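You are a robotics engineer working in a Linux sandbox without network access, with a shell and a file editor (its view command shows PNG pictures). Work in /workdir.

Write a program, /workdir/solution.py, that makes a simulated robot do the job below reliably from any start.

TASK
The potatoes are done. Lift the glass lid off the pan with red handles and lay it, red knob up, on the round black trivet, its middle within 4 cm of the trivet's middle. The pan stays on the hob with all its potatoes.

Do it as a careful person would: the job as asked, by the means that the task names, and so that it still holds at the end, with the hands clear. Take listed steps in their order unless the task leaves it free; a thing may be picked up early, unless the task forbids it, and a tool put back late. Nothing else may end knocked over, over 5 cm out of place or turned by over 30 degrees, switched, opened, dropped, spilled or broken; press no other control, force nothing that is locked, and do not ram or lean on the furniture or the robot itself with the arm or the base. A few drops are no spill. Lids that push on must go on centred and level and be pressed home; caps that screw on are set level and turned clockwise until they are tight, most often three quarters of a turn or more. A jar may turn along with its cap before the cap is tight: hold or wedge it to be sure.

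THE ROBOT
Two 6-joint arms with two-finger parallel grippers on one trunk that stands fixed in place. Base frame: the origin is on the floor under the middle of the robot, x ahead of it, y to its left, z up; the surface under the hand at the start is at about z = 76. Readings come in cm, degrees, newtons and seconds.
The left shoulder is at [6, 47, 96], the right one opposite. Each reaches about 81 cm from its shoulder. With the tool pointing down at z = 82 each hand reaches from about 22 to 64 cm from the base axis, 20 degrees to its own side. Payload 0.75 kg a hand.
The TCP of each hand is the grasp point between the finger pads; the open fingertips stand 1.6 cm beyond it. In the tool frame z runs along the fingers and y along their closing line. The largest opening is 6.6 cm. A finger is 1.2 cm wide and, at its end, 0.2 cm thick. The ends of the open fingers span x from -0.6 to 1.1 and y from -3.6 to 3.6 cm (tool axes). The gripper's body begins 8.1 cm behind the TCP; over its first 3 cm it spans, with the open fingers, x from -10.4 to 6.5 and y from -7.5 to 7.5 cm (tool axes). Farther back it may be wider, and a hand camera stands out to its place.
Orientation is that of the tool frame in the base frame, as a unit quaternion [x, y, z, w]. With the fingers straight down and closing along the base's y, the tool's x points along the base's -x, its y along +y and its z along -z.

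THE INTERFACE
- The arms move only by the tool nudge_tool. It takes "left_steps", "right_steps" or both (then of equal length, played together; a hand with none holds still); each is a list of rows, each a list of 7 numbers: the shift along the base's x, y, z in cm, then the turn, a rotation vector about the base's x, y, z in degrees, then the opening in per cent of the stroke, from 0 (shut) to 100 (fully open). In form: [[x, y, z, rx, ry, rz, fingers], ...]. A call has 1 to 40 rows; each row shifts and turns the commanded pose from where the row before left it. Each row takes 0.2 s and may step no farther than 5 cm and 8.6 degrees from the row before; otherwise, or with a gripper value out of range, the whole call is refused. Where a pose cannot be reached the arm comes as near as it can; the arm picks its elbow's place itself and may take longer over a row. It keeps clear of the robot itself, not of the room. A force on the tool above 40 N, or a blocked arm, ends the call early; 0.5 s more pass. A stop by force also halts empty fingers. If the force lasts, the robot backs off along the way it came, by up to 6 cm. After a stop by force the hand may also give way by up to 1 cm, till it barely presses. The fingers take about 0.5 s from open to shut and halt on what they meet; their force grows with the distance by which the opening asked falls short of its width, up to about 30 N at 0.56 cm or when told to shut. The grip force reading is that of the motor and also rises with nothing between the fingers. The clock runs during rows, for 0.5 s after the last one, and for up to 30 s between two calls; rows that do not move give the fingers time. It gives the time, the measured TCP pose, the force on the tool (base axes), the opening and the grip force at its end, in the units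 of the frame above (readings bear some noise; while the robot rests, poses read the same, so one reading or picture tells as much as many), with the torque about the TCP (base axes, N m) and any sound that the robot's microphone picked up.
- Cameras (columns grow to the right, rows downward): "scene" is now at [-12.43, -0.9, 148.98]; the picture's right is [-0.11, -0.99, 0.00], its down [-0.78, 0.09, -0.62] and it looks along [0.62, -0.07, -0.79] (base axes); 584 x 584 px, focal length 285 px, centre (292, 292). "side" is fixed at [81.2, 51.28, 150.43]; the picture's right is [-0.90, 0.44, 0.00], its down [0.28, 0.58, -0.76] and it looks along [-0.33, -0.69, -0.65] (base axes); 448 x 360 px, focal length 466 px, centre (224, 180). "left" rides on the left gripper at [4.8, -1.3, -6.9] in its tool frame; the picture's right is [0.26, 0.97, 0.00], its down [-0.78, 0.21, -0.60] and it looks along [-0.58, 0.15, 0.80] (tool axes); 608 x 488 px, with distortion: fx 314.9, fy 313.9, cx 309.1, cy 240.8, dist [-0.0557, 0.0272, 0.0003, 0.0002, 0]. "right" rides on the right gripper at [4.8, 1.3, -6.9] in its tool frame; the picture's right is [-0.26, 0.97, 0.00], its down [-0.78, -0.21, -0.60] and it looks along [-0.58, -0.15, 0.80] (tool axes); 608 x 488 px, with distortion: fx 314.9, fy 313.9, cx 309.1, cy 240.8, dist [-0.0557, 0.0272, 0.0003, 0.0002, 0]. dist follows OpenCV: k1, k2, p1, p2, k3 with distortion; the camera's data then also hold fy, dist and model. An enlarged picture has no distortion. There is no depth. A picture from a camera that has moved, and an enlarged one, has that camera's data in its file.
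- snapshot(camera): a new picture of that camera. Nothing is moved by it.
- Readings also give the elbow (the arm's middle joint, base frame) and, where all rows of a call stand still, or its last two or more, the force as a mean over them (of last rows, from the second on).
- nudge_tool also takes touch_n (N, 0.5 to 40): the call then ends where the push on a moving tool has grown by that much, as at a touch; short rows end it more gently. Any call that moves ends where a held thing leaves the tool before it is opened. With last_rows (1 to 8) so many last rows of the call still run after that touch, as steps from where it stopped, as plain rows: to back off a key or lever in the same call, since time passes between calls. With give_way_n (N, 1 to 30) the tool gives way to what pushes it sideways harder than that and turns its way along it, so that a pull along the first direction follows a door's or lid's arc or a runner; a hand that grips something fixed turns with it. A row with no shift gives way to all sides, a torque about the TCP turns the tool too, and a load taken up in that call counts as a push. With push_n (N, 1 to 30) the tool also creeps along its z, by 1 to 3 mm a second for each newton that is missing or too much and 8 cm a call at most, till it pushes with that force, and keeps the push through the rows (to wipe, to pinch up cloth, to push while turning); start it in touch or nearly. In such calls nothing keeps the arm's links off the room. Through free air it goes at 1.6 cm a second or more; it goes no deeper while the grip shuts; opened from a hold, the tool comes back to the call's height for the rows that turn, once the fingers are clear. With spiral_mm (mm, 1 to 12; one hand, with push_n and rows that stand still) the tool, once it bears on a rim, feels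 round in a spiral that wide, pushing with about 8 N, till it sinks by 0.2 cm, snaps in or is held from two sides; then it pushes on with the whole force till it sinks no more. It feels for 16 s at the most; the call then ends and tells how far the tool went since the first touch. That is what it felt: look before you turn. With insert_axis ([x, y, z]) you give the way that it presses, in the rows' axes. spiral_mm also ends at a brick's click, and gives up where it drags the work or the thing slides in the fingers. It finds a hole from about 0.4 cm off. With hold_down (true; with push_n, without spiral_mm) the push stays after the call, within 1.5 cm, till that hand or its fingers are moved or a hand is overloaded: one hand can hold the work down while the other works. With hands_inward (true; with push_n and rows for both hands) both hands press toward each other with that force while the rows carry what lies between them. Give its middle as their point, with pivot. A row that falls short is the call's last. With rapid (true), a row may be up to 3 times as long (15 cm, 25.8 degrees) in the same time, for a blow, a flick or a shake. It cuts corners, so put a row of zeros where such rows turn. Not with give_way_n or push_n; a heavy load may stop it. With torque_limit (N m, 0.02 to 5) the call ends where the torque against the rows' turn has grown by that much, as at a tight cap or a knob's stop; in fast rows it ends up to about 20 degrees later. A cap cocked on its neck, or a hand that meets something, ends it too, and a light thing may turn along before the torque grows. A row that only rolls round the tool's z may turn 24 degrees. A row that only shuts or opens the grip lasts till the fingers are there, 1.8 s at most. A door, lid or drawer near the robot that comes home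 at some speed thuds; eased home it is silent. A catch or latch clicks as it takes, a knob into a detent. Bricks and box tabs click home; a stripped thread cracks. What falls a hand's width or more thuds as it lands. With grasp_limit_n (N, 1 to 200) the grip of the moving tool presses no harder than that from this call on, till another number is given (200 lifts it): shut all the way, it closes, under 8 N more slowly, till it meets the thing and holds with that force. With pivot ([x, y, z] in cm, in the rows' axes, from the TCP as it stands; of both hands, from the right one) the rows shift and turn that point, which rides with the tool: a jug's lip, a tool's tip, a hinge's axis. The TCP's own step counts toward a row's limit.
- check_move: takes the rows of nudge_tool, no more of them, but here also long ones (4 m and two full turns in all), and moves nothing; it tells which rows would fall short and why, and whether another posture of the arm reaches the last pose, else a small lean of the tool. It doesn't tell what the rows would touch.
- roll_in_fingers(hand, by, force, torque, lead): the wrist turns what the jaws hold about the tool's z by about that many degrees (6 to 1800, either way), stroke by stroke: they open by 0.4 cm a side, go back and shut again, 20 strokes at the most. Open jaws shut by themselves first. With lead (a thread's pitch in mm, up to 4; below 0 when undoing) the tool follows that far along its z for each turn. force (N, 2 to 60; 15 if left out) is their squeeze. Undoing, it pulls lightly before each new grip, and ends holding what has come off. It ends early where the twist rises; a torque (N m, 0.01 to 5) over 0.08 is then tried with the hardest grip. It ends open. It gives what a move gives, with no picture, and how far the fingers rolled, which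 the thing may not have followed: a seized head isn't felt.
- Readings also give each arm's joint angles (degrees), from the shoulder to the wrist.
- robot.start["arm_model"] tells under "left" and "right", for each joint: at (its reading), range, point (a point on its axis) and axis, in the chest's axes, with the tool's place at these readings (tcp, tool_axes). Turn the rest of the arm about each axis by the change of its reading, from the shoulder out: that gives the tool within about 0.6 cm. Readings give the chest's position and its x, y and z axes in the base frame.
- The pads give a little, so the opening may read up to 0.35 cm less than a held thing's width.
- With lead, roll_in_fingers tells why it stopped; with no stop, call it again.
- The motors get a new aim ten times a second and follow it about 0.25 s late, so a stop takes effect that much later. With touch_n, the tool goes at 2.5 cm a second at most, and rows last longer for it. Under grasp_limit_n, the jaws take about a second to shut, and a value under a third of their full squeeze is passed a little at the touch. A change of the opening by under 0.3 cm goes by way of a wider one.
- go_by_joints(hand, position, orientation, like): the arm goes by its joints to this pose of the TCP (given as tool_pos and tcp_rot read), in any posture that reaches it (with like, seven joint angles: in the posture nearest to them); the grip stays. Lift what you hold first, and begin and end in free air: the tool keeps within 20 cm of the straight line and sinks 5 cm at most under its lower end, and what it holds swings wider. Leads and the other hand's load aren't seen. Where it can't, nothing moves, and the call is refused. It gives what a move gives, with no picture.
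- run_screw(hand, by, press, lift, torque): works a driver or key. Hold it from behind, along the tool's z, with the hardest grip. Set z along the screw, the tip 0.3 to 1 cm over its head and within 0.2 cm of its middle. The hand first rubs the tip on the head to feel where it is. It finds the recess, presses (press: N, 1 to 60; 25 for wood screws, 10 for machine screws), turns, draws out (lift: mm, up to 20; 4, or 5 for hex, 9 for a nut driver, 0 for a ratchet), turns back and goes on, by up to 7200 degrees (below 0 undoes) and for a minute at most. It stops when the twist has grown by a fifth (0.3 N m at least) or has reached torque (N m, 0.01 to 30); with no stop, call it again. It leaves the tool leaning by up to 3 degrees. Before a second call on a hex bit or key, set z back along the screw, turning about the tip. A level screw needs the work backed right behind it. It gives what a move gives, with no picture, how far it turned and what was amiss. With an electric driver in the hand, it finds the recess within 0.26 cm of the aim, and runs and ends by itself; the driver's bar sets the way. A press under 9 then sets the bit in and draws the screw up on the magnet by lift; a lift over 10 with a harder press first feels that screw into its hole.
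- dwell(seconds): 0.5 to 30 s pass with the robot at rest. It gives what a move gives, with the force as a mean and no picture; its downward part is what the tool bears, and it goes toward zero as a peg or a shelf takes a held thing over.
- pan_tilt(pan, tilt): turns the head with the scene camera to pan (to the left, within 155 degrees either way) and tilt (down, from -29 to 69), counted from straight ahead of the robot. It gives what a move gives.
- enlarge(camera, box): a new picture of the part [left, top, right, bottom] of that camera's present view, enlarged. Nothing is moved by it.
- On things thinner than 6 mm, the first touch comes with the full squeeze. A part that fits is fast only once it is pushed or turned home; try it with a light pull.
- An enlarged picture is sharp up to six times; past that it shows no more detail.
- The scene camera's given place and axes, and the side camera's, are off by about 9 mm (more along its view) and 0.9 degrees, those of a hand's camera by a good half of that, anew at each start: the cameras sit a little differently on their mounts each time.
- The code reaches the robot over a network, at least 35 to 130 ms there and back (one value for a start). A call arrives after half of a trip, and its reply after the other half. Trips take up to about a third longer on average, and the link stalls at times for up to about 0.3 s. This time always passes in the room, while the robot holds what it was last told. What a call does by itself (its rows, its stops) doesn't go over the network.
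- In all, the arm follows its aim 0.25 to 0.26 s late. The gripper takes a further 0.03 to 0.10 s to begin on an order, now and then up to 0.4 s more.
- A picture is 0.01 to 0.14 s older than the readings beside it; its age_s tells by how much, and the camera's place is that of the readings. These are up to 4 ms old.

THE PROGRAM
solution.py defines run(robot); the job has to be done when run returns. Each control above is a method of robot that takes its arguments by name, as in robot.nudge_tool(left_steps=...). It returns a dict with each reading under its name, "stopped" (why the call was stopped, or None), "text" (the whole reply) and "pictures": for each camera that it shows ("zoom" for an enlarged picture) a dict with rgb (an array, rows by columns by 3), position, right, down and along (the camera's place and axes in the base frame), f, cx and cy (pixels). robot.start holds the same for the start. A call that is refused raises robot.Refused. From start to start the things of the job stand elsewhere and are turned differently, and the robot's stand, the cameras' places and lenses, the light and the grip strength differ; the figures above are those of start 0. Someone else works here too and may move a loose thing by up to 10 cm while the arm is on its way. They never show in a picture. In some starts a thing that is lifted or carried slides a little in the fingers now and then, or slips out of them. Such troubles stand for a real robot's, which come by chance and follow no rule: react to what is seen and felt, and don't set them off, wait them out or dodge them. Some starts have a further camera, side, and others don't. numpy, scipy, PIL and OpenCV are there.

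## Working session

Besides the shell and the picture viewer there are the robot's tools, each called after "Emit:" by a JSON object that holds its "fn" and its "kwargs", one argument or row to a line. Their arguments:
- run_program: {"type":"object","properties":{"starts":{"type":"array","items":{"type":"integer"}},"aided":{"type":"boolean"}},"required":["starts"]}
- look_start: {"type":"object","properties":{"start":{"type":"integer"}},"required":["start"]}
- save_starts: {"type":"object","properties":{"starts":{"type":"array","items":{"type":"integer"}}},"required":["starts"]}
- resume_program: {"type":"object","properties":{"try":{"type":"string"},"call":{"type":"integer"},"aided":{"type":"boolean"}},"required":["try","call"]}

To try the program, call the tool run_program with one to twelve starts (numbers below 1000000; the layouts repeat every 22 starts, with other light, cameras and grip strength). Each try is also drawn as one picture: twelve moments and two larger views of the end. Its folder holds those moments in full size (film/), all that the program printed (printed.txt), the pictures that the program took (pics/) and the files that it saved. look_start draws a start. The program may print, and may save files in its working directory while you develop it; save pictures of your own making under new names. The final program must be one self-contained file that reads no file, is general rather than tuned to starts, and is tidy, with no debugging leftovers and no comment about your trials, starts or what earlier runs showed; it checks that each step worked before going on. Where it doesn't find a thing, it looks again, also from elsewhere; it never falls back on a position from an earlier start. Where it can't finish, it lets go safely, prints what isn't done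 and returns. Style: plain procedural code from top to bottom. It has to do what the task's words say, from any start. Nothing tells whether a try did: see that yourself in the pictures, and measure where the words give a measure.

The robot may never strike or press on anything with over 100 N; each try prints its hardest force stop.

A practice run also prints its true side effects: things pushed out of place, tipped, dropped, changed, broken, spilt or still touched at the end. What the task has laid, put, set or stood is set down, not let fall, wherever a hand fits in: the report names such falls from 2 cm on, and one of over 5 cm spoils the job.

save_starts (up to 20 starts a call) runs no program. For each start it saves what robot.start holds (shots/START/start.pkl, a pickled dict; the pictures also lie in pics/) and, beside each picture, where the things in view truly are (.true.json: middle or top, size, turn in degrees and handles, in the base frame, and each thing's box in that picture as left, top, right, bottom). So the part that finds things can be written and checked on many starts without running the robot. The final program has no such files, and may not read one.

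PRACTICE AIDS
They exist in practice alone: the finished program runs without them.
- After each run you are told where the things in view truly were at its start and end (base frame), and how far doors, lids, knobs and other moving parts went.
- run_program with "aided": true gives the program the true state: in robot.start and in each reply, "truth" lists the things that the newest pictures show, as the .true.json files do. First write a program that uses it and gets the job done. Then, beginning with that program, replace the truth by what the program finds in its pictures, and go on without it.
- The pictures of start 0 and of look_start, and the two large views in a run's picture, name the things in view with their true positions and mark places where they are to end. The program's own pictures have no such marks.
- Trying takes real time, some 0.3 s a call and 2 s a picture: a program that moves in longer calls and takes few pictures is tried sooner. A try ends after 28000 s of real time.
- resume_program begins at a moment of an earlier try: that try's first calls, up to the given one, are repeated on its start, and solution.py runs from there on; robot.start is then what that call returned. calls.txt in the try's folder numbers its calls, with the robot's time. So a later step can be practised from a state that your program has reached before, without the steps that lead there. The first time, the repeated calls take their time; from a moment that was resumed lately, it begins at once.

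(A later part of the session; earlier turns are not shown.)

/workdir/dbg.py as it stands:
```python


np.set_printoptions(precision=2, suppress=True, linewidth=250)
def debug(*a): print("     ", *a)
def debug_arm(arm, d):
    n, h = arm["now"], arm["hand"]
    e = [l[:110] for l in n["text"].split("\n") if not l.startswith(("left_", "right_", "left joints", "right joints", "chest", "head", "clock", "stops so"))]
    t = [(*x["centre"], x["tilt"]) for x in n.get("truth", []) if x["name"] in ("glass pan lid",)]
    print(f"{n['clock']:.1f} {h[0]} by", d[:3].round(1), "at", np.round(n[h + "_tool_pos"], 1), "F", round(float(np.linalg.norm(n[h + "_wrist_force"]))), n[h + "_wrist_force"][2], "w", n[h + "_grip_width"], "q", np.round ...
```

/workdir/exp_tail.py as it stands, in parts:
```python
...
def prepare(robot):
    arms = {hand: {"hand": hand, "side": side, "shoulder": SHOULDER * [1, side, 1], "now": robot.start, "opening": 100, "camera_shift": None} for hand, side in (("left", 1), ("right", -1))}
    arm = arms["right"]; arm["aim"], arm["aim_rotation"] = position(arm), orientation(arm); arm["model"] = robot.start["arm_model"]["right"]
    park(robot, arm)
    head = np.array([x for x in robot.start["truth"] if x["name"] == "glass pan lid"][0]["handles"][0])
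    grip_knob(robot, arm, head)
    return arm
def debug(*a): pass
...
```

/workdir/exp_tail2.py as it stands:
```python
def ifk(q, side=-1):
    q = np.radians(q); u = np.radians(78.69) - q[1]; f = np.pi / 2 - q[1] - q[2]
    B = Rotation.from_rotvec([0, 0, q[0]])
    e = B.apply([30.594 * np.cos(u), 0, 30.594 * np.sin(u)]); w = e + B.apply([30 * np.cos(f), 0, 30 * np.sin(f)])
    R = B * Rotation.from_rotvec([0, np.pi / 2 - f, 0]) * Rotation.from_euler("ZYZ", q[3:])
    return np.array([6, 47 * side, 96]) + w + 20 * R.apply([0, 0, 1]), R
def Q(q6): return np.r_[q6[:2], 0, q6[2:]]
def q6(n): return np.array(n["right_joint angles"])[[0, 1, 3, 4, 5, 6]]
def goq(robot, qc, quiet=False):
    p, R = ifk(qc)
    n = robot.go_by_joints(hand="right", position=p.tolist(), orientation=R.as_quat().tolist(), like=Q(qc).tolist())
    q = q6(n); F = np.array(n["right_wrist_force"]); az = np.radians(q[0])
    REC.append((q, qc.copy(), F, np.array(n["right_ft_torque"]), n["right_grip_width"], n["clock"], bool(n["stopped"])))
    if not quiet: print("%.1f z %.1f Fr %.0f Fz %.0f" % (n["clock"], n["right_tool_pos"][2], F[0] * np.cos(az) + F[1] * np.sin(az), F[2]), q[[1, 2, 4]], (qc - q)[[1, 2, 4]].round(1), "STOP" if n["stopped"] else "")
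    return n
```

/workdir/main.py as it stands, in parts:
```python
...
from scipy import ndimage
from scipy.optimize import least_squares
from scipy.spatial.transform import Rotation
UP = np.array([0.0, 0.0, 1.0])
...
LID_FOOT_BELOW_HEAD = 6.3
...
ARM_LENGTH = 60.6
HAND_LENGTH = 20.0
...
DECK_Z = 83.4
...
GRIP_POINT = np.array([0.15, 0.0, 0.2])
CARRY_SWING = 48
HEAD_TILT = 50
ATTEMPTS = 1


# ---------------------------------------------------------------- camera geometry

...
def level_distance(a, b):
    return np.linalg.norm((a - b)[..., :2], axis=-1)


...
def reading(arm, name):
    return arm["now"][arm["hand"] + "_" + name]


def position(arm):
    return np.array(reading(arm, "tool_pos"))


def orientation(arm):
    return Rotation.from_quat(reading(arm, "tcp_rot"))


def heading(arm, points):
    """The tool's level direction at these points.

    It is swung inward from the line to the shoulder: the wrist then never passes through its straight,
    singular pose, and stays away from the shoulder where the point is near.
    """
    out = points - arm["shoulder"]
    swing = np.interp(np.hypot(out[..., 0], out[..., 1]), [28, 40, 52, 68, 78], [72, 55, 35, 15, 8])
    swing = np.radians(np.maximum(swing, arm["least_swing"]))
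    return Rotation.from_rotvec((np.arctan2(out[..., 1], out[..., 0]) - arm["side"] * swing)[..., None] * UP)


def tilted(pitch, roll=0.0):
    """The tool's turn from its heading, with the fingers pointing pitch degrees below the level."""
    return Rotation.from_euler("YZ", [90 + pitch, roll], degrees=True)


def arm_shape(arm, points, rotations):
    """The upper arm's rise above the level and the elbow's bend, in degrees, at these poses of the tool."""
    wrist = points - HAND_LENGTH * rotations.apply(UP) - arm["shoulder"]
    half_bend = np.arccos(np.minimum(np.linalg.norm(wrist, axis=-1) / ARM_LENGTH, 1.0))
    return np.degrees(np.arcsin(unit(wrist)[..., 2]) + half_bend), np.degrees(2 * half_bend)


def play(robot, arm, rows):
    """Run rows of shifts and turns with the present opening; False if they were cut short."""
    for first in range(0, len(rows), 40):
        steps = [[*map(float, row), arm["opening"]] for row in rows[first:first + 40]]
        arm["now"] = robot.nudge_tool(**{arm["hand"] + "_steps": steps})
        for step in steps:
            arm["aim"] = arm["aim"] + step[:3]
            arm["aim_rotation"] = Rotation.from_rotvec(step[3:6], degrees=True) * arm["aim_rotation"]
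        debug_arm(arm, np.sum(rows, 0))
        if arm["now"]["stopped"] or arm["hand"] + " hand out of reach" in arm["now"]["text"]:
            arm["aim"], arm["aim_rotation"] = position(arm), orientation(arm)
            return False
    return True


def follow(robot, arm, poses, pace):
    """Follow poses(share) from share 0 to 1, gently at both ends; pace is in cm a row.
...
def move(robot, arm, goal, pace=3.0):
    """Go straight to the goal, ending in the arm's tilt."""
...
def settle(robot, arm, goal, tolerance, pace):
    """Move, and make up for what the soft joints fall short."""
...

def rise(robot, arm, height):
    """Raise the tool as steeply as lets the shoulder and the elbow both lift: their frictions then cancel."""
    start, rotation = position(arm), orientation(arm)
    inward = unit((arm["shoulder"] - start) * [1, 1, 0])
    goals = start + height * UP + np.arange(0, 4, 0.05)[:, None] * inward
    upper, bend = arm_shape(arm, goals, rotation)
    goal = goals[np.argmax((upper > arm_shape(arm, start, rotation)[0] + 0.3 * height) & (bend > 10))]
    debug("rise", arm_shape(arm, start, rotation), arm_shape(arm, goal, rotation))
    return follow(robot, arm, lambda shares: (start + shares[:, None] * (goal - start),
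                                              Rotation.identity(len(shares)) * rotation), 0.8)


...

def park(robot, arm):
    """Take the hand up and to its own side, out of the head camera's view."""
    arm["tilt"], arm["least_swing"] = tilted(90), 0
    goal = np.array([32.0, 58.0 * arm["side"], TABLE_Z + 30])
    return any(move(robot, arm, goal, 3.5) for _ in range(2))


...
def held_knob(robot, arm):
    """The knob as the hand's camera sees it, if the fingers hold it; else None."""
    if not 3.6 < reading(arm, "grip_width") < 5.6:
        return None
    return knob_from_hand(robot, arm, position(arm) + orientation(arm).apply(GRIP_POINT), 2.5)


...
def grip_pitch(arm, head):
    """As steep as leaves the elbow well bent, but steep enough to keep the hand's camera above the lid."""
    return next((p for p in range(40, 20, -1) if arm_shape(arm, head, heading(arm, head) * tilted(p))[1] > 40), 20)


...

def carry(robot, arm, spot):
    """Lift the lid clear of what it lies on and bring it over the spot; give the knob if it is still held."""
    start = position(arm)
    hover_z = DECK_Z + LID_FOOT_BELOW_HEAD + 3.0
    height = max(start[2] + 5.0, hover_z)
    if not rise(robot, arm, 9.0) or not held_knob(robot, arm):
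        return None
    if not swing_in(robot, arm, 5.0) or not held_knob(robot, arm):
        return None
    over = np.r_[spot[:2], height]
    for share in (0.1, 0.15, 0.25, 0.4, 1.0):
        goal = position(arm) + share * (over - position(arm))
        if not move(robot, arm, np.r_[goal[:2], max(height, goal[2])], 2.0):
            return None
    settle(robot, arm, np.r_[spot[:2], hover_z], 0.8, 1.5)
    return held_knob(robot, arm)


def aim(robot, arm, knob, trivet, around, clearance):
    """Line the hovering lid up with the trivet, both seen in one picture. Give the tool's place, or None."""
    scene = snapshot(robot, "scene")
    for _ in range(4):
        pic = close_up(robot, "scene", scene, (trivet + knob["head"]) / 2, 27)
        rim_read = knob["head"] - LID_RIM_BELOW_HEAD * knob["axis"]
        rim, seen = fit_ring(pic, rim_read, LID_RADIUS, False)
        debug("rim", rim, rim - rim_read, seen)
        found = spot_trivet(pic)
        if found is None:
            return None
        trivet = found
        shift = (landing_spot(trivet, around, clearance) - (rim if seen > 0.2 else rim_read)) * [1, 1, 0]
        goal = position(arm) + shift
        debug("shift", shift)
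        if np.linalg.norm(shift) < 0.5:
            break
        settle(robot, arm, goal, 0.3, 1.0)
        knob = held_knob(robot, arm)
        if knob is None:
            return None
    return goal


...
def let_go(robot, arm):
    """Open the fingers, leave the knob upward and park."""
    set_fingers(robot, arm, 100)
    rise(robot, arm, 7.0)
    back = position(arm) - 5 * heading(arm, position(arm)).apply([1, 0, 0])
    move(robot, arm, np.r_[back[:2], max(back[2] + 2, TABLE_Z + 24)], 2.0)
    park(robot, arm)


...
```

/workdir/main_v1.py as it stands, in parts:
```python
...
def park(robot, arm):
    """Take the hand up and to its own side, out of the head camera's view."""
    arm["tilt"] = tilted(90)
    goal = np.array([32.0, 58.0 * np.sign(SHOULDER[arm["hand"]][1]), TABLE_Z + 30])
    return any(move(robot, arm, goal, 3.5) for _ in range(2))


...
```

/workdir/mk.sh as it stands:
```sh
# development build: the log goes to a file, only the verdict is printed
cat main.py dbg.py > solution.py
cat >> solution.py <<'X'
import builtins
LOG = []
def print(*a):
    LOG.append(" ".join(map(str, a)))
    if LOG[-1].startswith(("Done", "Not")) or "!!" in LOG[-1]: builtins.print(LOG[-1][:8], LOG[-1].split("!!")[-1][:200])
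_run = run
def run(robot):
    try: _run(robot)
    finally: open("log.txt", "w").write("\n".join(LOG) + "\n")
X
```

Emit:
{"fn": "run_program", "kwargs": {
  "starts": [0],
  "aided": true
}}

```text
start 0: the program ran to its end; ended at 43 s after 31 calls; force stops 10, the hardest at 40 N; side effects: pan lid is still touched; picture: runs/015_start0/film.png
truly, at the start (base frame, cm): glass pan lid middle [69.7, -9.7, 93.0], turned -90.0 degrees; trivet middle [29.5, -0.1, 76.9], turned -97.0 degrees; hob power key middle [51.3, -19.3, 82.2], slid to -0.0 (shut 0.0, open 0.2); more heat key middle [51.4, -11.0, 82.2], slid to -0.0 (shut 0.0, open 0.2); less heat key middle [51.5, 0.0, 82.2], slid to -0.0 (shut 0.0, open 0.2); induction hob middle [65.0, -9.9, 79.1], turned -90.0 degrees; two-handled pan middle [69.7, -9.7, 86.2], turned -107.0 degrees; teaspoon middle [65.5, -39.0, 76.7], turned -6.0 degrees; clear water bottle middle [77.2, -32.2, 88.1], turned -90.0 degrees
truly, at the end (base frame, cm): glass pan lid middle [60.8, -20.7, 99.5], turned -39.0 degrees; trivet middle [29.5, -0.1, 76.9], turned -97.0 degrees; baby potato middle [65.7, -10.8, 83.9], turned -90.0 degrees; two-handled pan middle [69.7, -9.7, 86.2], turned -107.0 degrees; hob power key middle [51.3, -19.3, 82.2], slid to -0.0 (shut 0.0, open 0.2); baby potato middle [67.2, -5.6, 84.2], turned -20.0 degrees; more heat key middle [51.4, -11.0, 82.2], slid to -0.0 (shut 0.0, open 0.2); induction hob middle [65.0, -9.9, 79.1], turned -90.0 degrees; baby potato middle [74.0, -8.0, 84.1], turned -55.0 degrees; baby potato middle [71.2, -5.1, 84.0], turned -55.0 degrees; clear water bottle middle [77.2, -32.2, 88.1], turned -90.0 degrees; less heat key middle [51.5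, 0.0, 82.2], slid to -0.0 (shut 0.0, open 0.2); teaspoon middle [65.5, -39.0, 76.7], turned -6.0 degrees; blue bottle cap middle [82.5, -40.0, 76.8], turned -90.0 degrees; sauce bowl middle [71.0, -52.5, 79.4], turned -90.0 degrees
truly, parts that move: hob power key slides from 0 (shut) to 2 (open) mm: -0 at the start, -0 to -0 on the way, -0 at the end; more heat key slides from 0 (shut) to 2 (open) mm: -0 at the start, -0 to -0 on the way, -0 at the end; less heat key slides from 0 (shut) to 2 (open) mm: -0 at the start, -0 to -0 on the way, -0 at the end
4.2 z 106.5 Fr -11 Fz -8 [-14.2 104.3  90.9] [ 0.1 -0.4  1.3 -1.1 -1.9 -0.2] (93.0, 0) 
9.0 z 102.2 Fr -16 Fz 1 [21.  93.6 33. ] [ 0.7 -0.   0.2  1.6 -1.7 -1.6] (93.0, 0) 
12.7 z 99.8 Fr -18 Fz 2 [33.4 76.9 20.3] [ 0.5 -0.1 -0.3 -0.9 -1.7  0.9] (93.0, 0) 
15.2 z 98.3 Fr -19 Fz 3 [39.8 67.8 17.7] [ 0.4  0.  -0.4 -1.7 -1.   1.5] (93.0, 0) 
17.2 z 97.1 Fr -21 Fz 4 [45.2 60.3 17.3] [ 0.6 -0.1 -0.4 -2.9 -1.3  2.8] (93.0, 0) 
19.6 z 96.1 Fr -23 Fz 4 [50.3 52.5 17.1] [ 0.5 -0.2 -0.3 -4.2 -1.2  3.9] (93.0, 0) 
21.6 z 96.1 Fr -12 Fz 4 [50.4 52.3 17.1] [ 0.5 -0.3  0.  -2.9 -1.2  2.6] (93.0, 0) 
24.5 z 101.7 Fr -11 Fz -12 [50.7 38.9 30.2] [ 0.4 -3.6  0.3 -1.6 -1.   1.4] (98.6, 3) 
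27.9 z 104.3 Fr -11 Fz -7 [50.8 35.4 86.2] [-0.  -3.9  4.1  0.6 -1.7 -2.9] (100.7, 3) 
28.8 z 104.0 Fr 16 Fz -0 [50.8 35.6 86.3] [-2.  -0.2 -0.1] 
29.6 z 104.0 Fr 18 Fz -3 [50.8 35.6 86.3] [-3.  -0.2 -0.1] 
30.4 z 103.8 Fr 18 Fz -8 [50.8 35.9 86.2] [-4.  -0.5  0. ] 
31.2 z 103.9 Fr 12 Fz -13 [50.7 35.8 86.2] [-4.9 -0.4  0. ] 
32.1 z 103.7 Fr 12 Fz 1 [50.6 36.2 86.1] [-5.8 -0.8  0.1] STOP
33.1 z 103.8 Fr 29 Fz -16 [50.6 35.9 86.3] [-6.8 -0.5 -0.1] 
34.0 z 103.8 Fr 12 Fz 1 [50.6 36.  86.2] [-7.8 -0.6  0. ] STOP
35.1 z 103.5 Fr 7 Fz -1 [50.5 36.1 86.1] [-8.7 -0.7  0.1] STOP
36.2 z 103.7 Fr -5 Fz -2 [50.5 35.8 86.3] [-9.7 -0.4 -0.1] STOP
37.3 z 103.4 Fr 9 Fz 0 [50.5 36.4 86.1] [-10.7  -1.    0.1] STOP
38.4 z 103.7 Fr -15 Fz -5 [50.5 35.7 86.3] [-11.7  -0.3  -0.1] STOP
39.5 z 103.5 Fr 10 Fz 0 [50.4 36.2 86.3] [-12.6  -0.8  -0.1] STOP
40.6 z 103.4 Fr -15 Fz -8 [50.4 36.3 86.2] [-13.6  -0.9   0. ] STOP
41.8 z 103.5 Fr -14 Fz -6 [50.4 36.2 86.2] [-14.6  -0.8   0. ] STOP
42.9 z 103.1 Fr -13 Fz -7 [50.4 37.  86.1] [-15.6  -1.6   0.1] STOP
```

```bash
cd /workdir; cat >> exp_tail2.py <<'X'
def pose(az, up, fore, swing, tilt):
    u, f = np.radians([up, fore]); B = Rotation.from_euler("Z", az, degrees=True)
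    R = Rotation.from_euler("Z", az + swing, degrees=True) * tilt
    return np.array([6, -47, 96]) + B.apply([30.594 * np.cos(u) + 30 * np.cos(f), 0, 30.594 * np.sin(u) + 30 * np.sin(f)]) + 20 * R.apply(UP), R
def path(robot, arm, s0, s1, rows, tag=""):
    ps = [pose(*(np.array(s0) + (np.array(s1) - s0) * t), arm["tilt"]) for t in np.linspace(0, 1, rows + 1)]
    steps = [[*(b[0] - a[0]).tolist(), *(b[1] * a[1].inv()).as_rotvec(degrees=True).tolist(), arm["opening"]] for a, b in zip(ps, ps[1:])]
    n = arm["now"] = robot.nudge_tool(right_steps=steps)
    report(arm, s1, tag)
    return not n["stopped"]
def state(arm):
    q = q6(arm["now"]); z = orientation(arm).apply(UP)
    return np.array([q[0], 78.69 - q[1], 90 - q[1] - q[2], np.degrees(np.arctan2(z[1], z[0])) - q[0]])
def report(arm, s1, tag=""):
    n = arm["now"]; F = np.array(n["right_wrist_force"]); s = state(arm); az = np.radians(s[0])
    t = [(*x["centre"], x["tilt"]) for x in n.get("truth", []) if x["name"] in ("glass pan lid",)]
    print(tag, "%.1f Fr %.0f Fz %.0f |%.0f|" % (n["clock"], F[0] * np.cos(az) + F[1] * np.sin(az), F[2], np.linalg.norm(F)), s.round(1), (s1 - s)[1:3].round(1), *t, "STOP" if n["stopped"] else "", "REACH" if "out of reach" in n["text"] else "")
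def sync(robot, arm, s):
    p, R = pose(*s, arm["tilt"])
    arm["now"] = robot.go_by_joints(hand="right", position=p.tolist(), orientation=R.as_quat().tolist(), like=arm["now"]["right_joint angles"])
    report(arm, s, "sync")
X
cat main.py exp_tail.py exp_tail2.py > solution.py; cat >> solution.py <<'X'
def run(robot):
    global debug_arm
    debug_arm = lambda *a: None
    arm = prepare(robot)
    s = state(arm); s[1] += 0.7
    sync(robot, arm, s)
    def by(d, rows):
        s1 = s + d; ok = path(robot, arm, s, s1, rows); s[:] = s1
        if not ok: s[:] = state(arm); s[1] += 2; sync(robot, arm, s)
        return ok
    by([0, 2.5, 15, 0], 10)
    by([-5, 0, 0, 100], 22)
    by([22, 0, 0, 0], 10)
    for k in range(4):
        by([0, 0, -10 if k else -8, 0], 6)
        lag0 = s[1]
        for i in range(4):
            if not by([0, 1, 0, 0], 2): break
        s[1] = state(arm)[1] + 3; sync(robot, arm, s)
X
```

```text
(no output)
```

Emit:
{"fn": "run_program", "kwargs": {
  "starts": [0],
  "aided": true
}}

```text
start 0: the program ran to its end; ended at 60 s after 42 calls; force stops 0; side effects: pan lid is still touched; picture: runs/016_start0/film.png
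truly, at the start (base frame, cm): glass pan lid middle [69.7, -9.7, 93.0], turned -90.0 degrees; trivet middle [29.5, -0.1, 76.9], turned -97.0 degrees; hob power key middle [51.3, -19.3, 82.2], slid to -0.0 (shut 0.0, open 0.2); more heat key middle [51.4, -11.0, 82.2], slid to -0.0 (shut 0.0, open 0.2); less heat key middle [51.5, 0.0, 82.2], slid to -0.0 (shut 0.0, open 0.2); induction hob middle [65.0, -9.9, 79.1], turned -90.0 degrees; two-handled pan middle [69.7, -9.7, 86.2], turned -107.0 degrees; teaspoon middle [65.5, -39.0, 76.7], turned -6.0 degrees; clear water bottle middle [77.2, -32.2, 88.1], turned -90.0 degrees
truly, at the end (base frame, cm): glass pan lid middle [22.0, -8.8, 86.9], turned 27.0 degrees; trivet middle [29.5, -0.1, 76.9], turned -97.0 degrees; less heat key middle [51.5, 0.0, 82.2], slid to -0.0 (shut 0.0, open 0.2); more heat key middle [51.4, -11.0, 82.2], slid to -0.0 (shut 0.0, open 0.2); hob power key middle [51.3, -19.3, 82.2], slid to -0.0 (shut 0.0, open 0.2); baby potato middle [67.2, -5.6, 84.2], turned -20.0 degrees; baby potato middle [65.7, -10.8, 83.9], turned -90.0 degrees; baby potato middle [71.2, -5.1, 84.0], turned -55.0 degrees; induction hob middle [65.0, -9.9, 79.1], turned -90.0 degrees; two-handled pan middle [69.7, -9.7, 86.2], turned -107.0 degrees
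truly, parts that move: hob power key slides from 0 (shut) to 2 (open) mm: -0 at the start, -0 to -0 on the way, -0 at the end; more heat key slides from 0 (shut) to 2 (open) mm: -0 at the start, -0 to -0 on the way, -0 at the end; less heat key slides from 0 (shut) to 2 (open) mm: -0 at the start, -0 to -0 on the way, -0 at the end
sync 23.3 Fr 12 Fz 4 |13| [ 26.5  28.1 -11.8  14.2] [0.7 0. ] (69.8, -9.6, 93.0, 0)  
 26.0 Fr -14 Fz -11 |18| [26.6 28.  -1.1 14.7] [3.3 4.3] (69.6, -9.7, 97.3, 2)  
 30.9 Fr 30 Fz -3 |30| [ 21.6  28.1   0.  115.2] [3.2 3.2] (45.3, -13.5, 99.2, 5)  
 33.8 Fr 16 Fz -5 |16| [ 43.4  28.3  -0.3 115.5] [3.  3.5] (30.0, -1.5, 99.1, 5)  
 35.5 Fr 24 Fz -3 |24| [ 43.4  28.3  -7.3 115.5] [3.  2.5] (29.8, -1.6, 95.5, 5)  
 36.5 Fr 36 Fz -7 |37| [ 43.4  28.4  -8.7 116.1] [3.9 3.9] (29.6, -1.9, 94.9, 6)  
 37.5 Fr 36 Fz -6 |36| [ 43.4  29.3  -8.4 115.9] [4.  3.6] (29.5, -2.0, 95.4, 5)  
 38.5 Fr 35 Fz -6 |36| [ 43.4  30.3  -8.5 115.8] [4.  3.7] (29.3, -2.2, 95.9, 5)  
 39.5 Fr 33 Fz -6 |34| [ 43.4  31.3  -8.6 115.8] [4.  3.8] (29.0, -2.4, 96.4, 6)  
sync 40.3 Fr -1 Fz -10 |10| [ 43.4  31.4  -8.5 116. ] [2.9 3.7] (29.0, -2.4, 96.4, 5)  
 42.1 Fr 21 Fz -8 |23| [ 43.4  31.4 -17.6 115.8] [2.9 2.8] (28.3, -3.1, 91.7, 5)  
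 43.1 Fr 30 Fz -10 |31| [ 43.4  31.5 -18.5 116. ] [3.8 3.7] (28.1, -3.3, 91.3, 6)  
 44.1 Fr 29 Fz -10 |31| [ 43.4  32.5 -18.5 115.9] [3.8 3.7] (27.9, -3.5, 91.8, 5)  
 45.1 Fr 29 Fz -9 |30| [ 43.5  33.5 -18.4 115.8] [3.8 3.6] (27.7, -3.6, 92.3, 5)  
 46.1 Fr 28 Fz -9 |30| [ 43.5  34.6 -18.4 115.9] [3.7 3.6] (27.5, -3.9, 92.8, 5)  
sync 46.9 Fr -2 Fz -10 |10| [ 43.5  34.7 -18.3 115.7] [2.9 3.5] (27.5, -3.9, 92.8, 5)  
 48.7 Fr 21 Fz -7 |22| [ 43.4  34.7 -27.6 115.8] [2.9 2.8] (26.1, -5.2, 88.4, 5)  
 49.7 Fr 25 Fz -12 |27| [ 43.5  35.  -28.2 115.9] [3.6 3.4] (25.9, -5.4, 88.3, 5)  
 50.7 Fr 24 Fz -12 |26| [ 43.5  36.  -28.2 115.8] [3.6 3.4] (25.7, -5.6, 88.7, 5)  
 51.7 Fr 25 Fz -11 |27| [ 43.5  37.  -28.4 115.8] [3.6 3.6] (25.4, -5.9, 89.1, 5)  
 52.7 Fr 23 Fz -12 |26| [ 43.5  38.1 -28.3 115.9] [3.5 3.5] (25.2, -6.1, 89.6, 5)  
sync 53.6 Fr 5 Fz -10 |11| [ 43.5  38.2 -28.2 115.9] [2.9 3.4] (25.2, -6.1, 89.6, 5)  
 55.4 Fr 22 Fz -8 |23| [ 43.4  38.5 -36.9 115.3] [2.6 2.1] (23.2, -7.6, 85.9, 10)  
 56.4 Fr 22 Fz -10 |24| [ 43.3  39.1 -37.5 115.5] [3.  2.7] (22.8, -7.9, 85.9, 11)  
 57.5 Fr 20 Fz -14 |24| [ 43.4  39.6 -38.  115.7] [3.5 3.2] (22.6, -8.2, 86.0, 11)  
 58.5 Fr 20 Fz -14 |25| [ 43.4  40.8 -37.9 115.8] [3.3 3.1] (22.3, -8.5, 86.4, 11)  
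 59.5 Fr 20 Fz -13 |24| [ 43.4  41.9 -37.9 115.7] [3.2 3.1] (22.0, -8.7, 86.9, 10)  
sync 60.2 Fr 13 Fz -12 |18| [ 43.4  41.9 -37.9 115.7] [3.  3.1] (22.0, -8.8, 86.9, 10)
```

```bash
cd /workdir; python3 - <<'X'
s = open("main.py").read()
s = s.replace('''        for step in steps:
            arm["aim"] = arm["aim"] + step[:3]
            arm["aim_rotation"] = Rotation.from_rotvec(step[3:6], degrees=True) * arm["aim_rotation"]
''', '').replace('''            arm["aim"], arm["aim_rotation"] = position(arm), orientation(arm)
''', '').replace('''        arm["aim"], arm["aim_rotation"] = position(arm), orientation(arm)
''', '')
s = s.replace('''    swing = np.radians(np.maximum(swing, arm["least_swing"]))
    return Rotation.from_rotvec((np.arctan2(out[..., 1], out[..., 0]) - arm["side"] * swing)[..., None] * UP)
''', '''    angle = np.arctan2(out[..., 1], out[..., 0]) - arm["side"] * np.radians(swing)
    return Rotation.from_rotvec(angle[..., None] * UP)
''')
s = s.replace('arm["tilt"], arm["least_swing"] = tilted(90), 0', 'arm["tilt"] = tilted(90)')
s = s.replace("CARRY_SWING = 48\n", "")
s = s.replace("HEAD_TILT = 50\n", """HEAD_TILT = 50
LIFTING_REACH = 63.0
HOLDING_LEAD = 2.5
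LIFTING_LEAD = 4.0
""")
a = s.index("def rise("); b = s.index("def park(")
s = s[:a] + '''def posture(arm):
    """The arm's bearing, the upper arm's rise, the elbow's bend and the hand's swing, in degrees."""
    fingers = orientation(arm).apply(UP)
    wrist = position(arm) - HAND_LENGTH * fingers - arm["shoulder"]
    bearing, pointing = np.degrees(np.arctan2([wrist[1], fingers[1]], [wrist[0], fingers[0]]))
    upper, bend = arm_shape(arm, position(arm), orientation(arm))
    return np.array([bearing, upper, bend, (pointing - bearing + 180) % 360 - 180])


def commanded_poses(arm, postures):
    """The tool's poses for rows of a posture and a lead: the degrees by which the soft shoulder trails."""
    bearing, upper, bend, swing, lead = np.radians(postures).T
    plane = Rotation.from_euler("ZY", np.c_[bearing, -lead])
    rotations = plane * Rotation.from_rotvec(swing[:, None] * UP) * arm["tilt"]
    rise, reach = upper - bend / 2, ARM_LENGTH * np.cos(bend / 2)
    wrist = plane.apply(np.c_[reach * np.cos(rise), 0 * rise, reach * np.sin(rise)])
    return arm["shoulder"] + wrist + HAND_LENGTH * rotations.apply(UP), rotations


def brace(robot, arm):
    """Command the present posture anew, with the shoulder set to hold the lid's weight."""
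    arm["posture"] = np.r_[posture(arm), HOLDING_LEAD]
    points, rotations = commanded_poses(arm, arm["posture"][None])
    arm["now"] = robot.go_by_joints(hand=arm["hand"], position=points[0].tolist(),
                                    orientation=rotations[0].as_quat().tolist(), like=reading(arm, "joint angles"))
    debug_arm(arm, np.zeros(3))
    return not arm["now"]["stopped"]


def change_posture(robot, arm, changes, pace):
    """Make these changes to the braced posture, one after the other."""
    postures = arm["posture"] + np.cumsum(np.r_[np.zeros((1, 5)), changes], axis=0)
    arm["posture"] = postures[-1]
    path = interp1d(np.linspace(0, 1, len(postures)), postures, axis=0)
    done = follow(robot, arm, lambda shares: commanded_poses(arm, path(np.clip(shares, 0, 1))), pace)
    debug("posture", posture(arm), "off", arm["posture"][:4] - posture(arm))
    return done


''' + s[b:]
s = s.replace("from scipy.optimize", "from scipy.interpolate import interp1d\nfrom scipy.optimize")
a = s.index("def carry("); b = s.index("def aim(")
s = s[:a] + '''def draw_in(robot, arm, floor):
    """Bring the lid in from beyond the reach at which the shoulder can lift it, no lower than floor.

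    The elbow alone lifts it, and the hand swings back with it to shorten the lever. Then shoulder and elbow
    take turns: near full stretch their frictions together would read as more than the force limit.
    """
    _, _, bend, swing = posture(arm)
    if not change_posture(robot, arm, [[0, 0, -min(12, max(bend - 5, 0)), 0, 0]], 0.6) or not held_knob(robot, arm):
        return False
    if not change_posture(robot, arm, [[0, 0, 0, -115 * arm["side"] - swing, 0]], 1.3) or not held_knob(robot, arm):
        return False
    for _ in range(4):
        _, upper, bend, _ = posture(arm)
        sink = max(position(arm)[2] - floor, 0) / (ARM_LENGTH / 2)
        fore = np.degrees(np.arcsin(np.sin(np.radians(upper - bend)) - sink))
        if not change_posture(robot, arm, [[0, 0, upper - fore - bend, 0, 0]], 1.2):
            return False
        if posture(arm)[2] > 56:
            return True
        lead = LIFTING_LEAD - HOLDING_LEAD
        if not change_posture(robot, arm, [[0, 0, -1, 0, lead], [0, 10, -4, 0, 0], [0, 0, -1, 0, -lead]], 1.5):
            return False
        if not held_knob(robot, arm):
            return False
    return False


def carry(robot, arm, spot):
    """Lift the lid clear of what it lies on and bring it over the spot; give the knob if it is still held."""
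    start = position(arm)
    hover_z = DECK_Z + LID_FOOT_BELOW_HEAD + 3.0
    if not brace(robot, arm):
        return None
    if level_distance(start, arm["shoulder"]) > LIFTING_REACH:
        height = max(start[2] + 1.0, hover_z)
        lifted = draw_in(robot, arm, height)
    else:
        height = max(start[2] + 5.0, hover_z)
        lifted = settle(robot, arm, np.r_[start[:2], height], 1.2, 0.8)
    if not lifted or not held_knob(robot, arm) or not move(robot, arm, np.r_[spot[:2], height], 1.6):
        return None
    settle(robot, arm, np.r_[spot[:2], hover_z], 0.8, 1.5)
    return held_knob(robot, arm)


''' + s[b:]
s = s.replace("    rise(robot, arm, 7.0)\n", "    move(robot, arm, position(arm) + 7 * UP, 0.8)\n")
s = s.replace('''    """As steep as leaves the elbow well bent, but steep enough to keep the hand's camera above the lid."""
    return next((p for p in range(40, 20, -1) if arm_shape(arm, head, heading(arm, head) * tilted(p))[1] > 40), 20)
''', '''    """Far away, as flat as keeps the hand's camera above the lid, for the most reach."""
    return 20 if level_distance(head, arm["shoulder"]) > LIFTING_REACH - 2 else 35
''')
open("main.py", "w").write(s)
X
sh mk.sh; python3 -c "import solution"
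```

```text
(no output)
```

Emit:
{"fn": "run_program", "kwargs": {
  "starts": [0,4],
  "aided": true
}}

```text
start 0: the program ran to its end; ended at 57 s after 33 calls; force stops 0; side effects: pan lid was dropped, not set down; glass pan lid was let fall 12 cm into its place; picture: runs/017_start0/film.png
truly, at the start (base frame, cm): glass pan lid middle [69.7, -9.7, 93.0], turned -90.0 degrees; trivet middle [29.5, -0.1, 76.9], turned -97.0 degrees; hob power key middle [51.3, -19.3, 82.2], slid to -0.0 (shut 0.0, open 0.2); more heat key middle [51.4, -11.0, 82.2], slid to -0.0 (shut 0.0, open 0.2); less heat key middle [51.5, 0.0, 82.2], slid to -0.0 (shut 0.0, open 0.2); induction hob middle [65.0, -9.9, 79.1], turned -90.0 degrees; two-handled pan middle [69.7, -9.7, 86.2], turned -107.0 degrees; teaspoon middle [65.5, -39.0, 76.7], turned -6.0 degrees; clear water bottle middle [77.2, -32.2, 88.1], turned -90.0 degrees
truly, at the end (base frame, cm): glass pan lid middle [46.6, -2.6, 84.2], turned -2.0 degrees; trivet middle [28.3, 0.2, 76.9], turned -96.0 degrees; skimmer middle [51.5, -56.0, 76.9], turned 88.0 degrees; serving plate middle [60.0, 52.3, 77.2], turned -90.0 degrees
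truly, parts that move: hob power key slides from 0 (shut) to 2 (open) mm: -0 at the start, -0 to -0 on the way, -0 at the end; more heat key slides from 0 (shut) to 2 (open) mm: -0 at the start, -0 to -0 on the way, -0 at the end; less heat key slides from 0 (shut) to 2 (open) mm: -0 at the start, -0 to -0 on the way, -0 at the end
38.4 r b  ['stopped in row 24 (right hand): the held thing left the tool; the commanded pose is now the measured one']
Not done Not done: the lid does not lie on the trivet.

start 4: the program ran to its end; ended at 72 s after 37 calls; force stops 1, the hardest at 40 N; side effects: pan lid was dropped, not set down; glass pan lid was let fall 9 cm into its place; picture: runs/017_start4/film.png
truly, at the start (base frame, cm): glass pan lid middle [74.7, -9.7, 93.0], turned -90.0 degrees; trivet middle [32.5, -10.6, 76.9], turned -3.0 degrees; less heat key middle [56.5, 0.0, 82.2], slid to -0.0 (shut 0.0, open 0.2); hob power key middle [56.3, -19.3, 82.2], slid to -0.0 (shut 0.0, open 0.2); skimmer middle [56.5, -56.0, 76.9], turned 88.0 degrees; more heat key middle [56.4, -11.0, 82.2], slid to -0.0 (shut 0.0, open 0.2); teaspoon middle [70.5, -39.0, 76.7], turned -6.0 degrees; right table drawer middle [44.9, -60.0, 66.1], slid to 0.0 (shut 0.0, open 32.0); sauce bowl middle [76.0, -52.5, 79.4], turned -90.0 degrees; clear water bottle middle [82.2, -32.2, 88.1], turned -90.0 degrees; induction hob middle [70.0, -9.9, 79.1], turned -90.0 degrees; two-handled pan middle [74.8, -9.7, 86.2], turned -107.0 degrees
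truly, at the end (base frame, cm): glass pan lid middle [43.6, -9.2, 83.9], turned 18.0 degrees; trivet middle [32.5, -10.6, 76.9], turned -2.0 degrees; skimmer middle [56.5, -56.0, 76.9], turned 88.0 degrees; right table drawer middle [44.9, -60.0, 66.1], slid to 0.0 (shut 0.0, open 32.0); serving plate middle [65.0, 59.1, 77.2], turned -90.0 degrees
truly, parts that move: less heat key slides from 0 (shut) to 2 (open) mm: -0 at the start, -0 to -0 on the way, -0 at the end; hob power key slides from 0 (shut) to 2 (open) mm: -0 at the start, -0 to -0 on the way, -0 at the end; more heat key slides from 0 (shut) to 2 (open) mm: -0 at the start, -0 to -0 on the way, -0 at the end; right table drawer slides from 0 (shut) to 320 (open) mm: 0 at the start, 0 to 0 on the way, 0 at the end
49.5 r b  ['stopped in row 5 (right hand): the force on the tool passed its limit at 40 N (the readings are from after the']
Not done Not done: the lid does not lie on the trivet.
```

```bash
cd /workdir; for r in 0 4; do grep -v "knob fits" runs/017_start$r/log.txt | sed -n '/pitch/,$p' | tail -n +9 | cut -c1-260; echo; done
```

```text
      in tool [0.33 0.   2.18] [-0.93  0.   -0.36]
      pitch 20 stretch (np.float64(29.235213560194726), np.float64(44.046126216699506))
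25.8 r by [ 1.3  1.2 -0.8] at [ 70.2 -10.   96.1] F 19 6.6 w 6.61 q [ 26  50  55  67  14 -68] (69.7, -9.7, 93.0, 0)  
      in tool [ 0.04 -0.06  0.01] [-0.92  0.01 -0.39]
27.9 r by [0. 0. 0.] at [ 70.2 -10.   96.2] F 15 6.2 w 4.8 q [ 26  50  55  66  14 -66] (69.7, -9.6, 93.0, 0)  
      in tool [ 0.08 -0.03 -0.01] [-0.92  0.02 -0.4 ]
      spot offset [2.1 0.  0. ] room 1.169400388495248
29.2 r by [0. 0. 0.] at [ 70.2 -10.   96.2] F 9 -5.9 w 4.8 q [ 26  50  55  66  14 -67] (69.7, -9.6, 93.0, 0)  
32.6 r by [0.6 0.3 6.3] at [ 71.   -9.7 101.2] F 19 -8.7 w 4.8 q [ 26  50  44  36  22 -36] (70.5, -9.5, 98.1, 1)  
      posture [26.49 29.09 33.17 13.62] off [ 0.02  0.08 -1.23  0.07]
      in tool [ 0.1  -0.   -0.02] [-0.91  0.02 -0.42]
38.4 r by [-29.   -0.3  -1.1] at [ 48.3  -5.  101.9] F 22 -3.9 w 0.0 q [ 26  50  44  69  89 -89] (46.6, -2.6, 84.2, 26) !! ['stopped in row 24 (right hand): the held thing left the tool; the commanded pose is now the measured one']
      posture [26.5  29.04 32.34 90.48] off [ 0.02  0.13 -0.4  24.19]
40.6 r by [0. 0. 0.] at [ 48.3  -5.  101.9] F 2 0.2 w 6.57 q [ 26  50  44  69  89 -89] (46.6, -2.6, 84.2, 26)  
47.1 r by [0. 0. 7.] at [ 48.9  -4.7 107.8] F 21 0.0 w 6.57 q [ 34  18  86  72  34 -80] (46.6, -2.6, 84.2, 26)  
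48.7 r by [-1.8 -4.7  2. ] at [ 47.1  -9.2 110.2] F 18 -0.3 w 6.57 q [ 29  11  93  76  42 -85] (46.6, -2.6, 84.2, 26)  
53.5 r by [-15.1 -48.8  -4.2] at [ 31.5 -58.1 107.8] F 9 -6.6 w 6.57 q [-25 -15 103   2  92 -75] (46.6, -2.6, 84.2, 26)  
      trivet [27.43 -0.31 77.4 ] 0.75 0.7
      trivet [27.37 -0.4  77.4 ] 0.77 0.75
      laid? [43.94 -3.   87.13] [20.67 -2.81  5.2 ] [-0.4   0.15  0.91]
Not done: the lid does not lie on the trivet.

      in tool [0.03 0.16 2.09] [-0.94 -0.   -0.35]
      pitch 20 stretch (np.float64(14.701600840208732), np.float64(15.906807345130762))
30.5 r by [ 1.3  1.2 -0.5] at [74.1 -8.8 96.3] F 29 2.6 w 6.58 q [ 27  64  26  27  22 -33] (74.7, -9.7, 93.0, 0)  
      in tool [ 0.11 -0.04  0.22] [-0.93 -0.   -0.37]
32.4 r by [0. 0. 0.] at [74.2 -8.6 96.3] F 21 2.6 w 4.93 q [ 27  65  25  27  22 -33] (74.8, -9.5, 93.0, 0)  
      in tool [ 0.12 -0.03  0.22] [-0.93  0.   -0.38]
      spot offset [0. 0. 0.] room 1.313886181172201
33.8 r by [0. 0. 0.] at [74.2 -8.6 96.3] F 29 -3.3 w 4.93 q [ 27  65  26  27  22 -33] (74.8, -9.6, 93.0, 0)  
37.2 r by [-0.6 -0.3  5.4] at [ 73.6  -8.9 102. ] F 20 -3.4 w 4.92 q [ 27  64  17  19  31 -24] (74.0, -9.8, 98.7, 1)  
      posture [26.87 16.02  7.29 10.51] off [ 0.01 -1.9  -2.73 -0.15]
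      in tool [0.11 0.01 0.21] [-0.92  0.01 -0.4 ]
44.9 r by [-29.7   0.2  -1.2] at [ 44.1  -8.7 101.5] F 12 -5.9 w 4.92 q [ 27  64  17  71 116 -93] (44.4, -9.7, 99.2, 4)  
      posture [ 26.86  15.15   6.04 114.91] off [ 0.01 -1.03 -1.48  0.1 ]
      in tool [ 0.14 -0.01  0.13] [-0.92 -0.   -0.39]
48.1 r by [ 0.5  0.3 -4.2] at [44.4 -8.6 96.4] F 32 -7.4 w 4.92 q [  27   65   24   68  114 -102] (44.9, -9.4, 94.2, 5)  
      posture [ 26.86  13.72  13.46 115.49] off [ 0.01  0.4  -0.84 -0.47]
49.5 r by [-3.3 -1.7 13.2] at [44.4 -8.6 96.8] F 5 -1.9 w 4.92 q [  27   65   24   68  114 -100] (44.9, -9.4, 94.6, 4) !! ['stopped in row 5 (right hand): the force on the tool passed its limit at 40 N (the readings are from after the']
      posture [ 26.87  14.15  13.21 115.42] off [ 0.01  9.97 -6.59 -0.4 ]
51.0 r by [0. 0. 0.] at [44.4 -8.6 96.9] F 2 2.1 w 6.58 q [  27   65   24   68  114 -100] (43.6, -9.2, 83.9, 13)  
59.6 r by [0. 0. 7.] at [ 44.7  -8.6 100.1] F 20 -3.3 w 6.58 q [  25   29   84   74   70 -110] (43.6, -9.2, 83.9, 13)  
63.1 r by [0. 0. 7.] at [ 44.7  -8.5 102.9] F 18 -2.5 w 6.58 q [  31   14  101   84   43 -108] (43.6, -9.2, 83.9, 13)  
64.7 r by [-1.2 -4.9  2. ] at [ 43.7 -13.2 105.3] F 17 -2.4 w 6.58 q [  24    8  107   85   51 -111] (43.6, -9.2, 83.9, 13)  
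69.4 r by [-11.7 -44.8   0.7] at [ 31.5 -58.  107.5] F 15 -8.5 w 6.58 q [-24 -16 104   2  92 -75] (43.6, -9.2, 83.9, 13)  
      trivet [ 32.5  -10.28  77.4 ] 0.85 0.84
      trivet [ 32.31 -10.43  77.4 ] 0.89 0.87
      laid? [42.15 -8.92 87.16] [13.83  0.85  5.2 ] [-0.19 -0.01  0.98]
Not done: the lid does not lie on the trivet.
```

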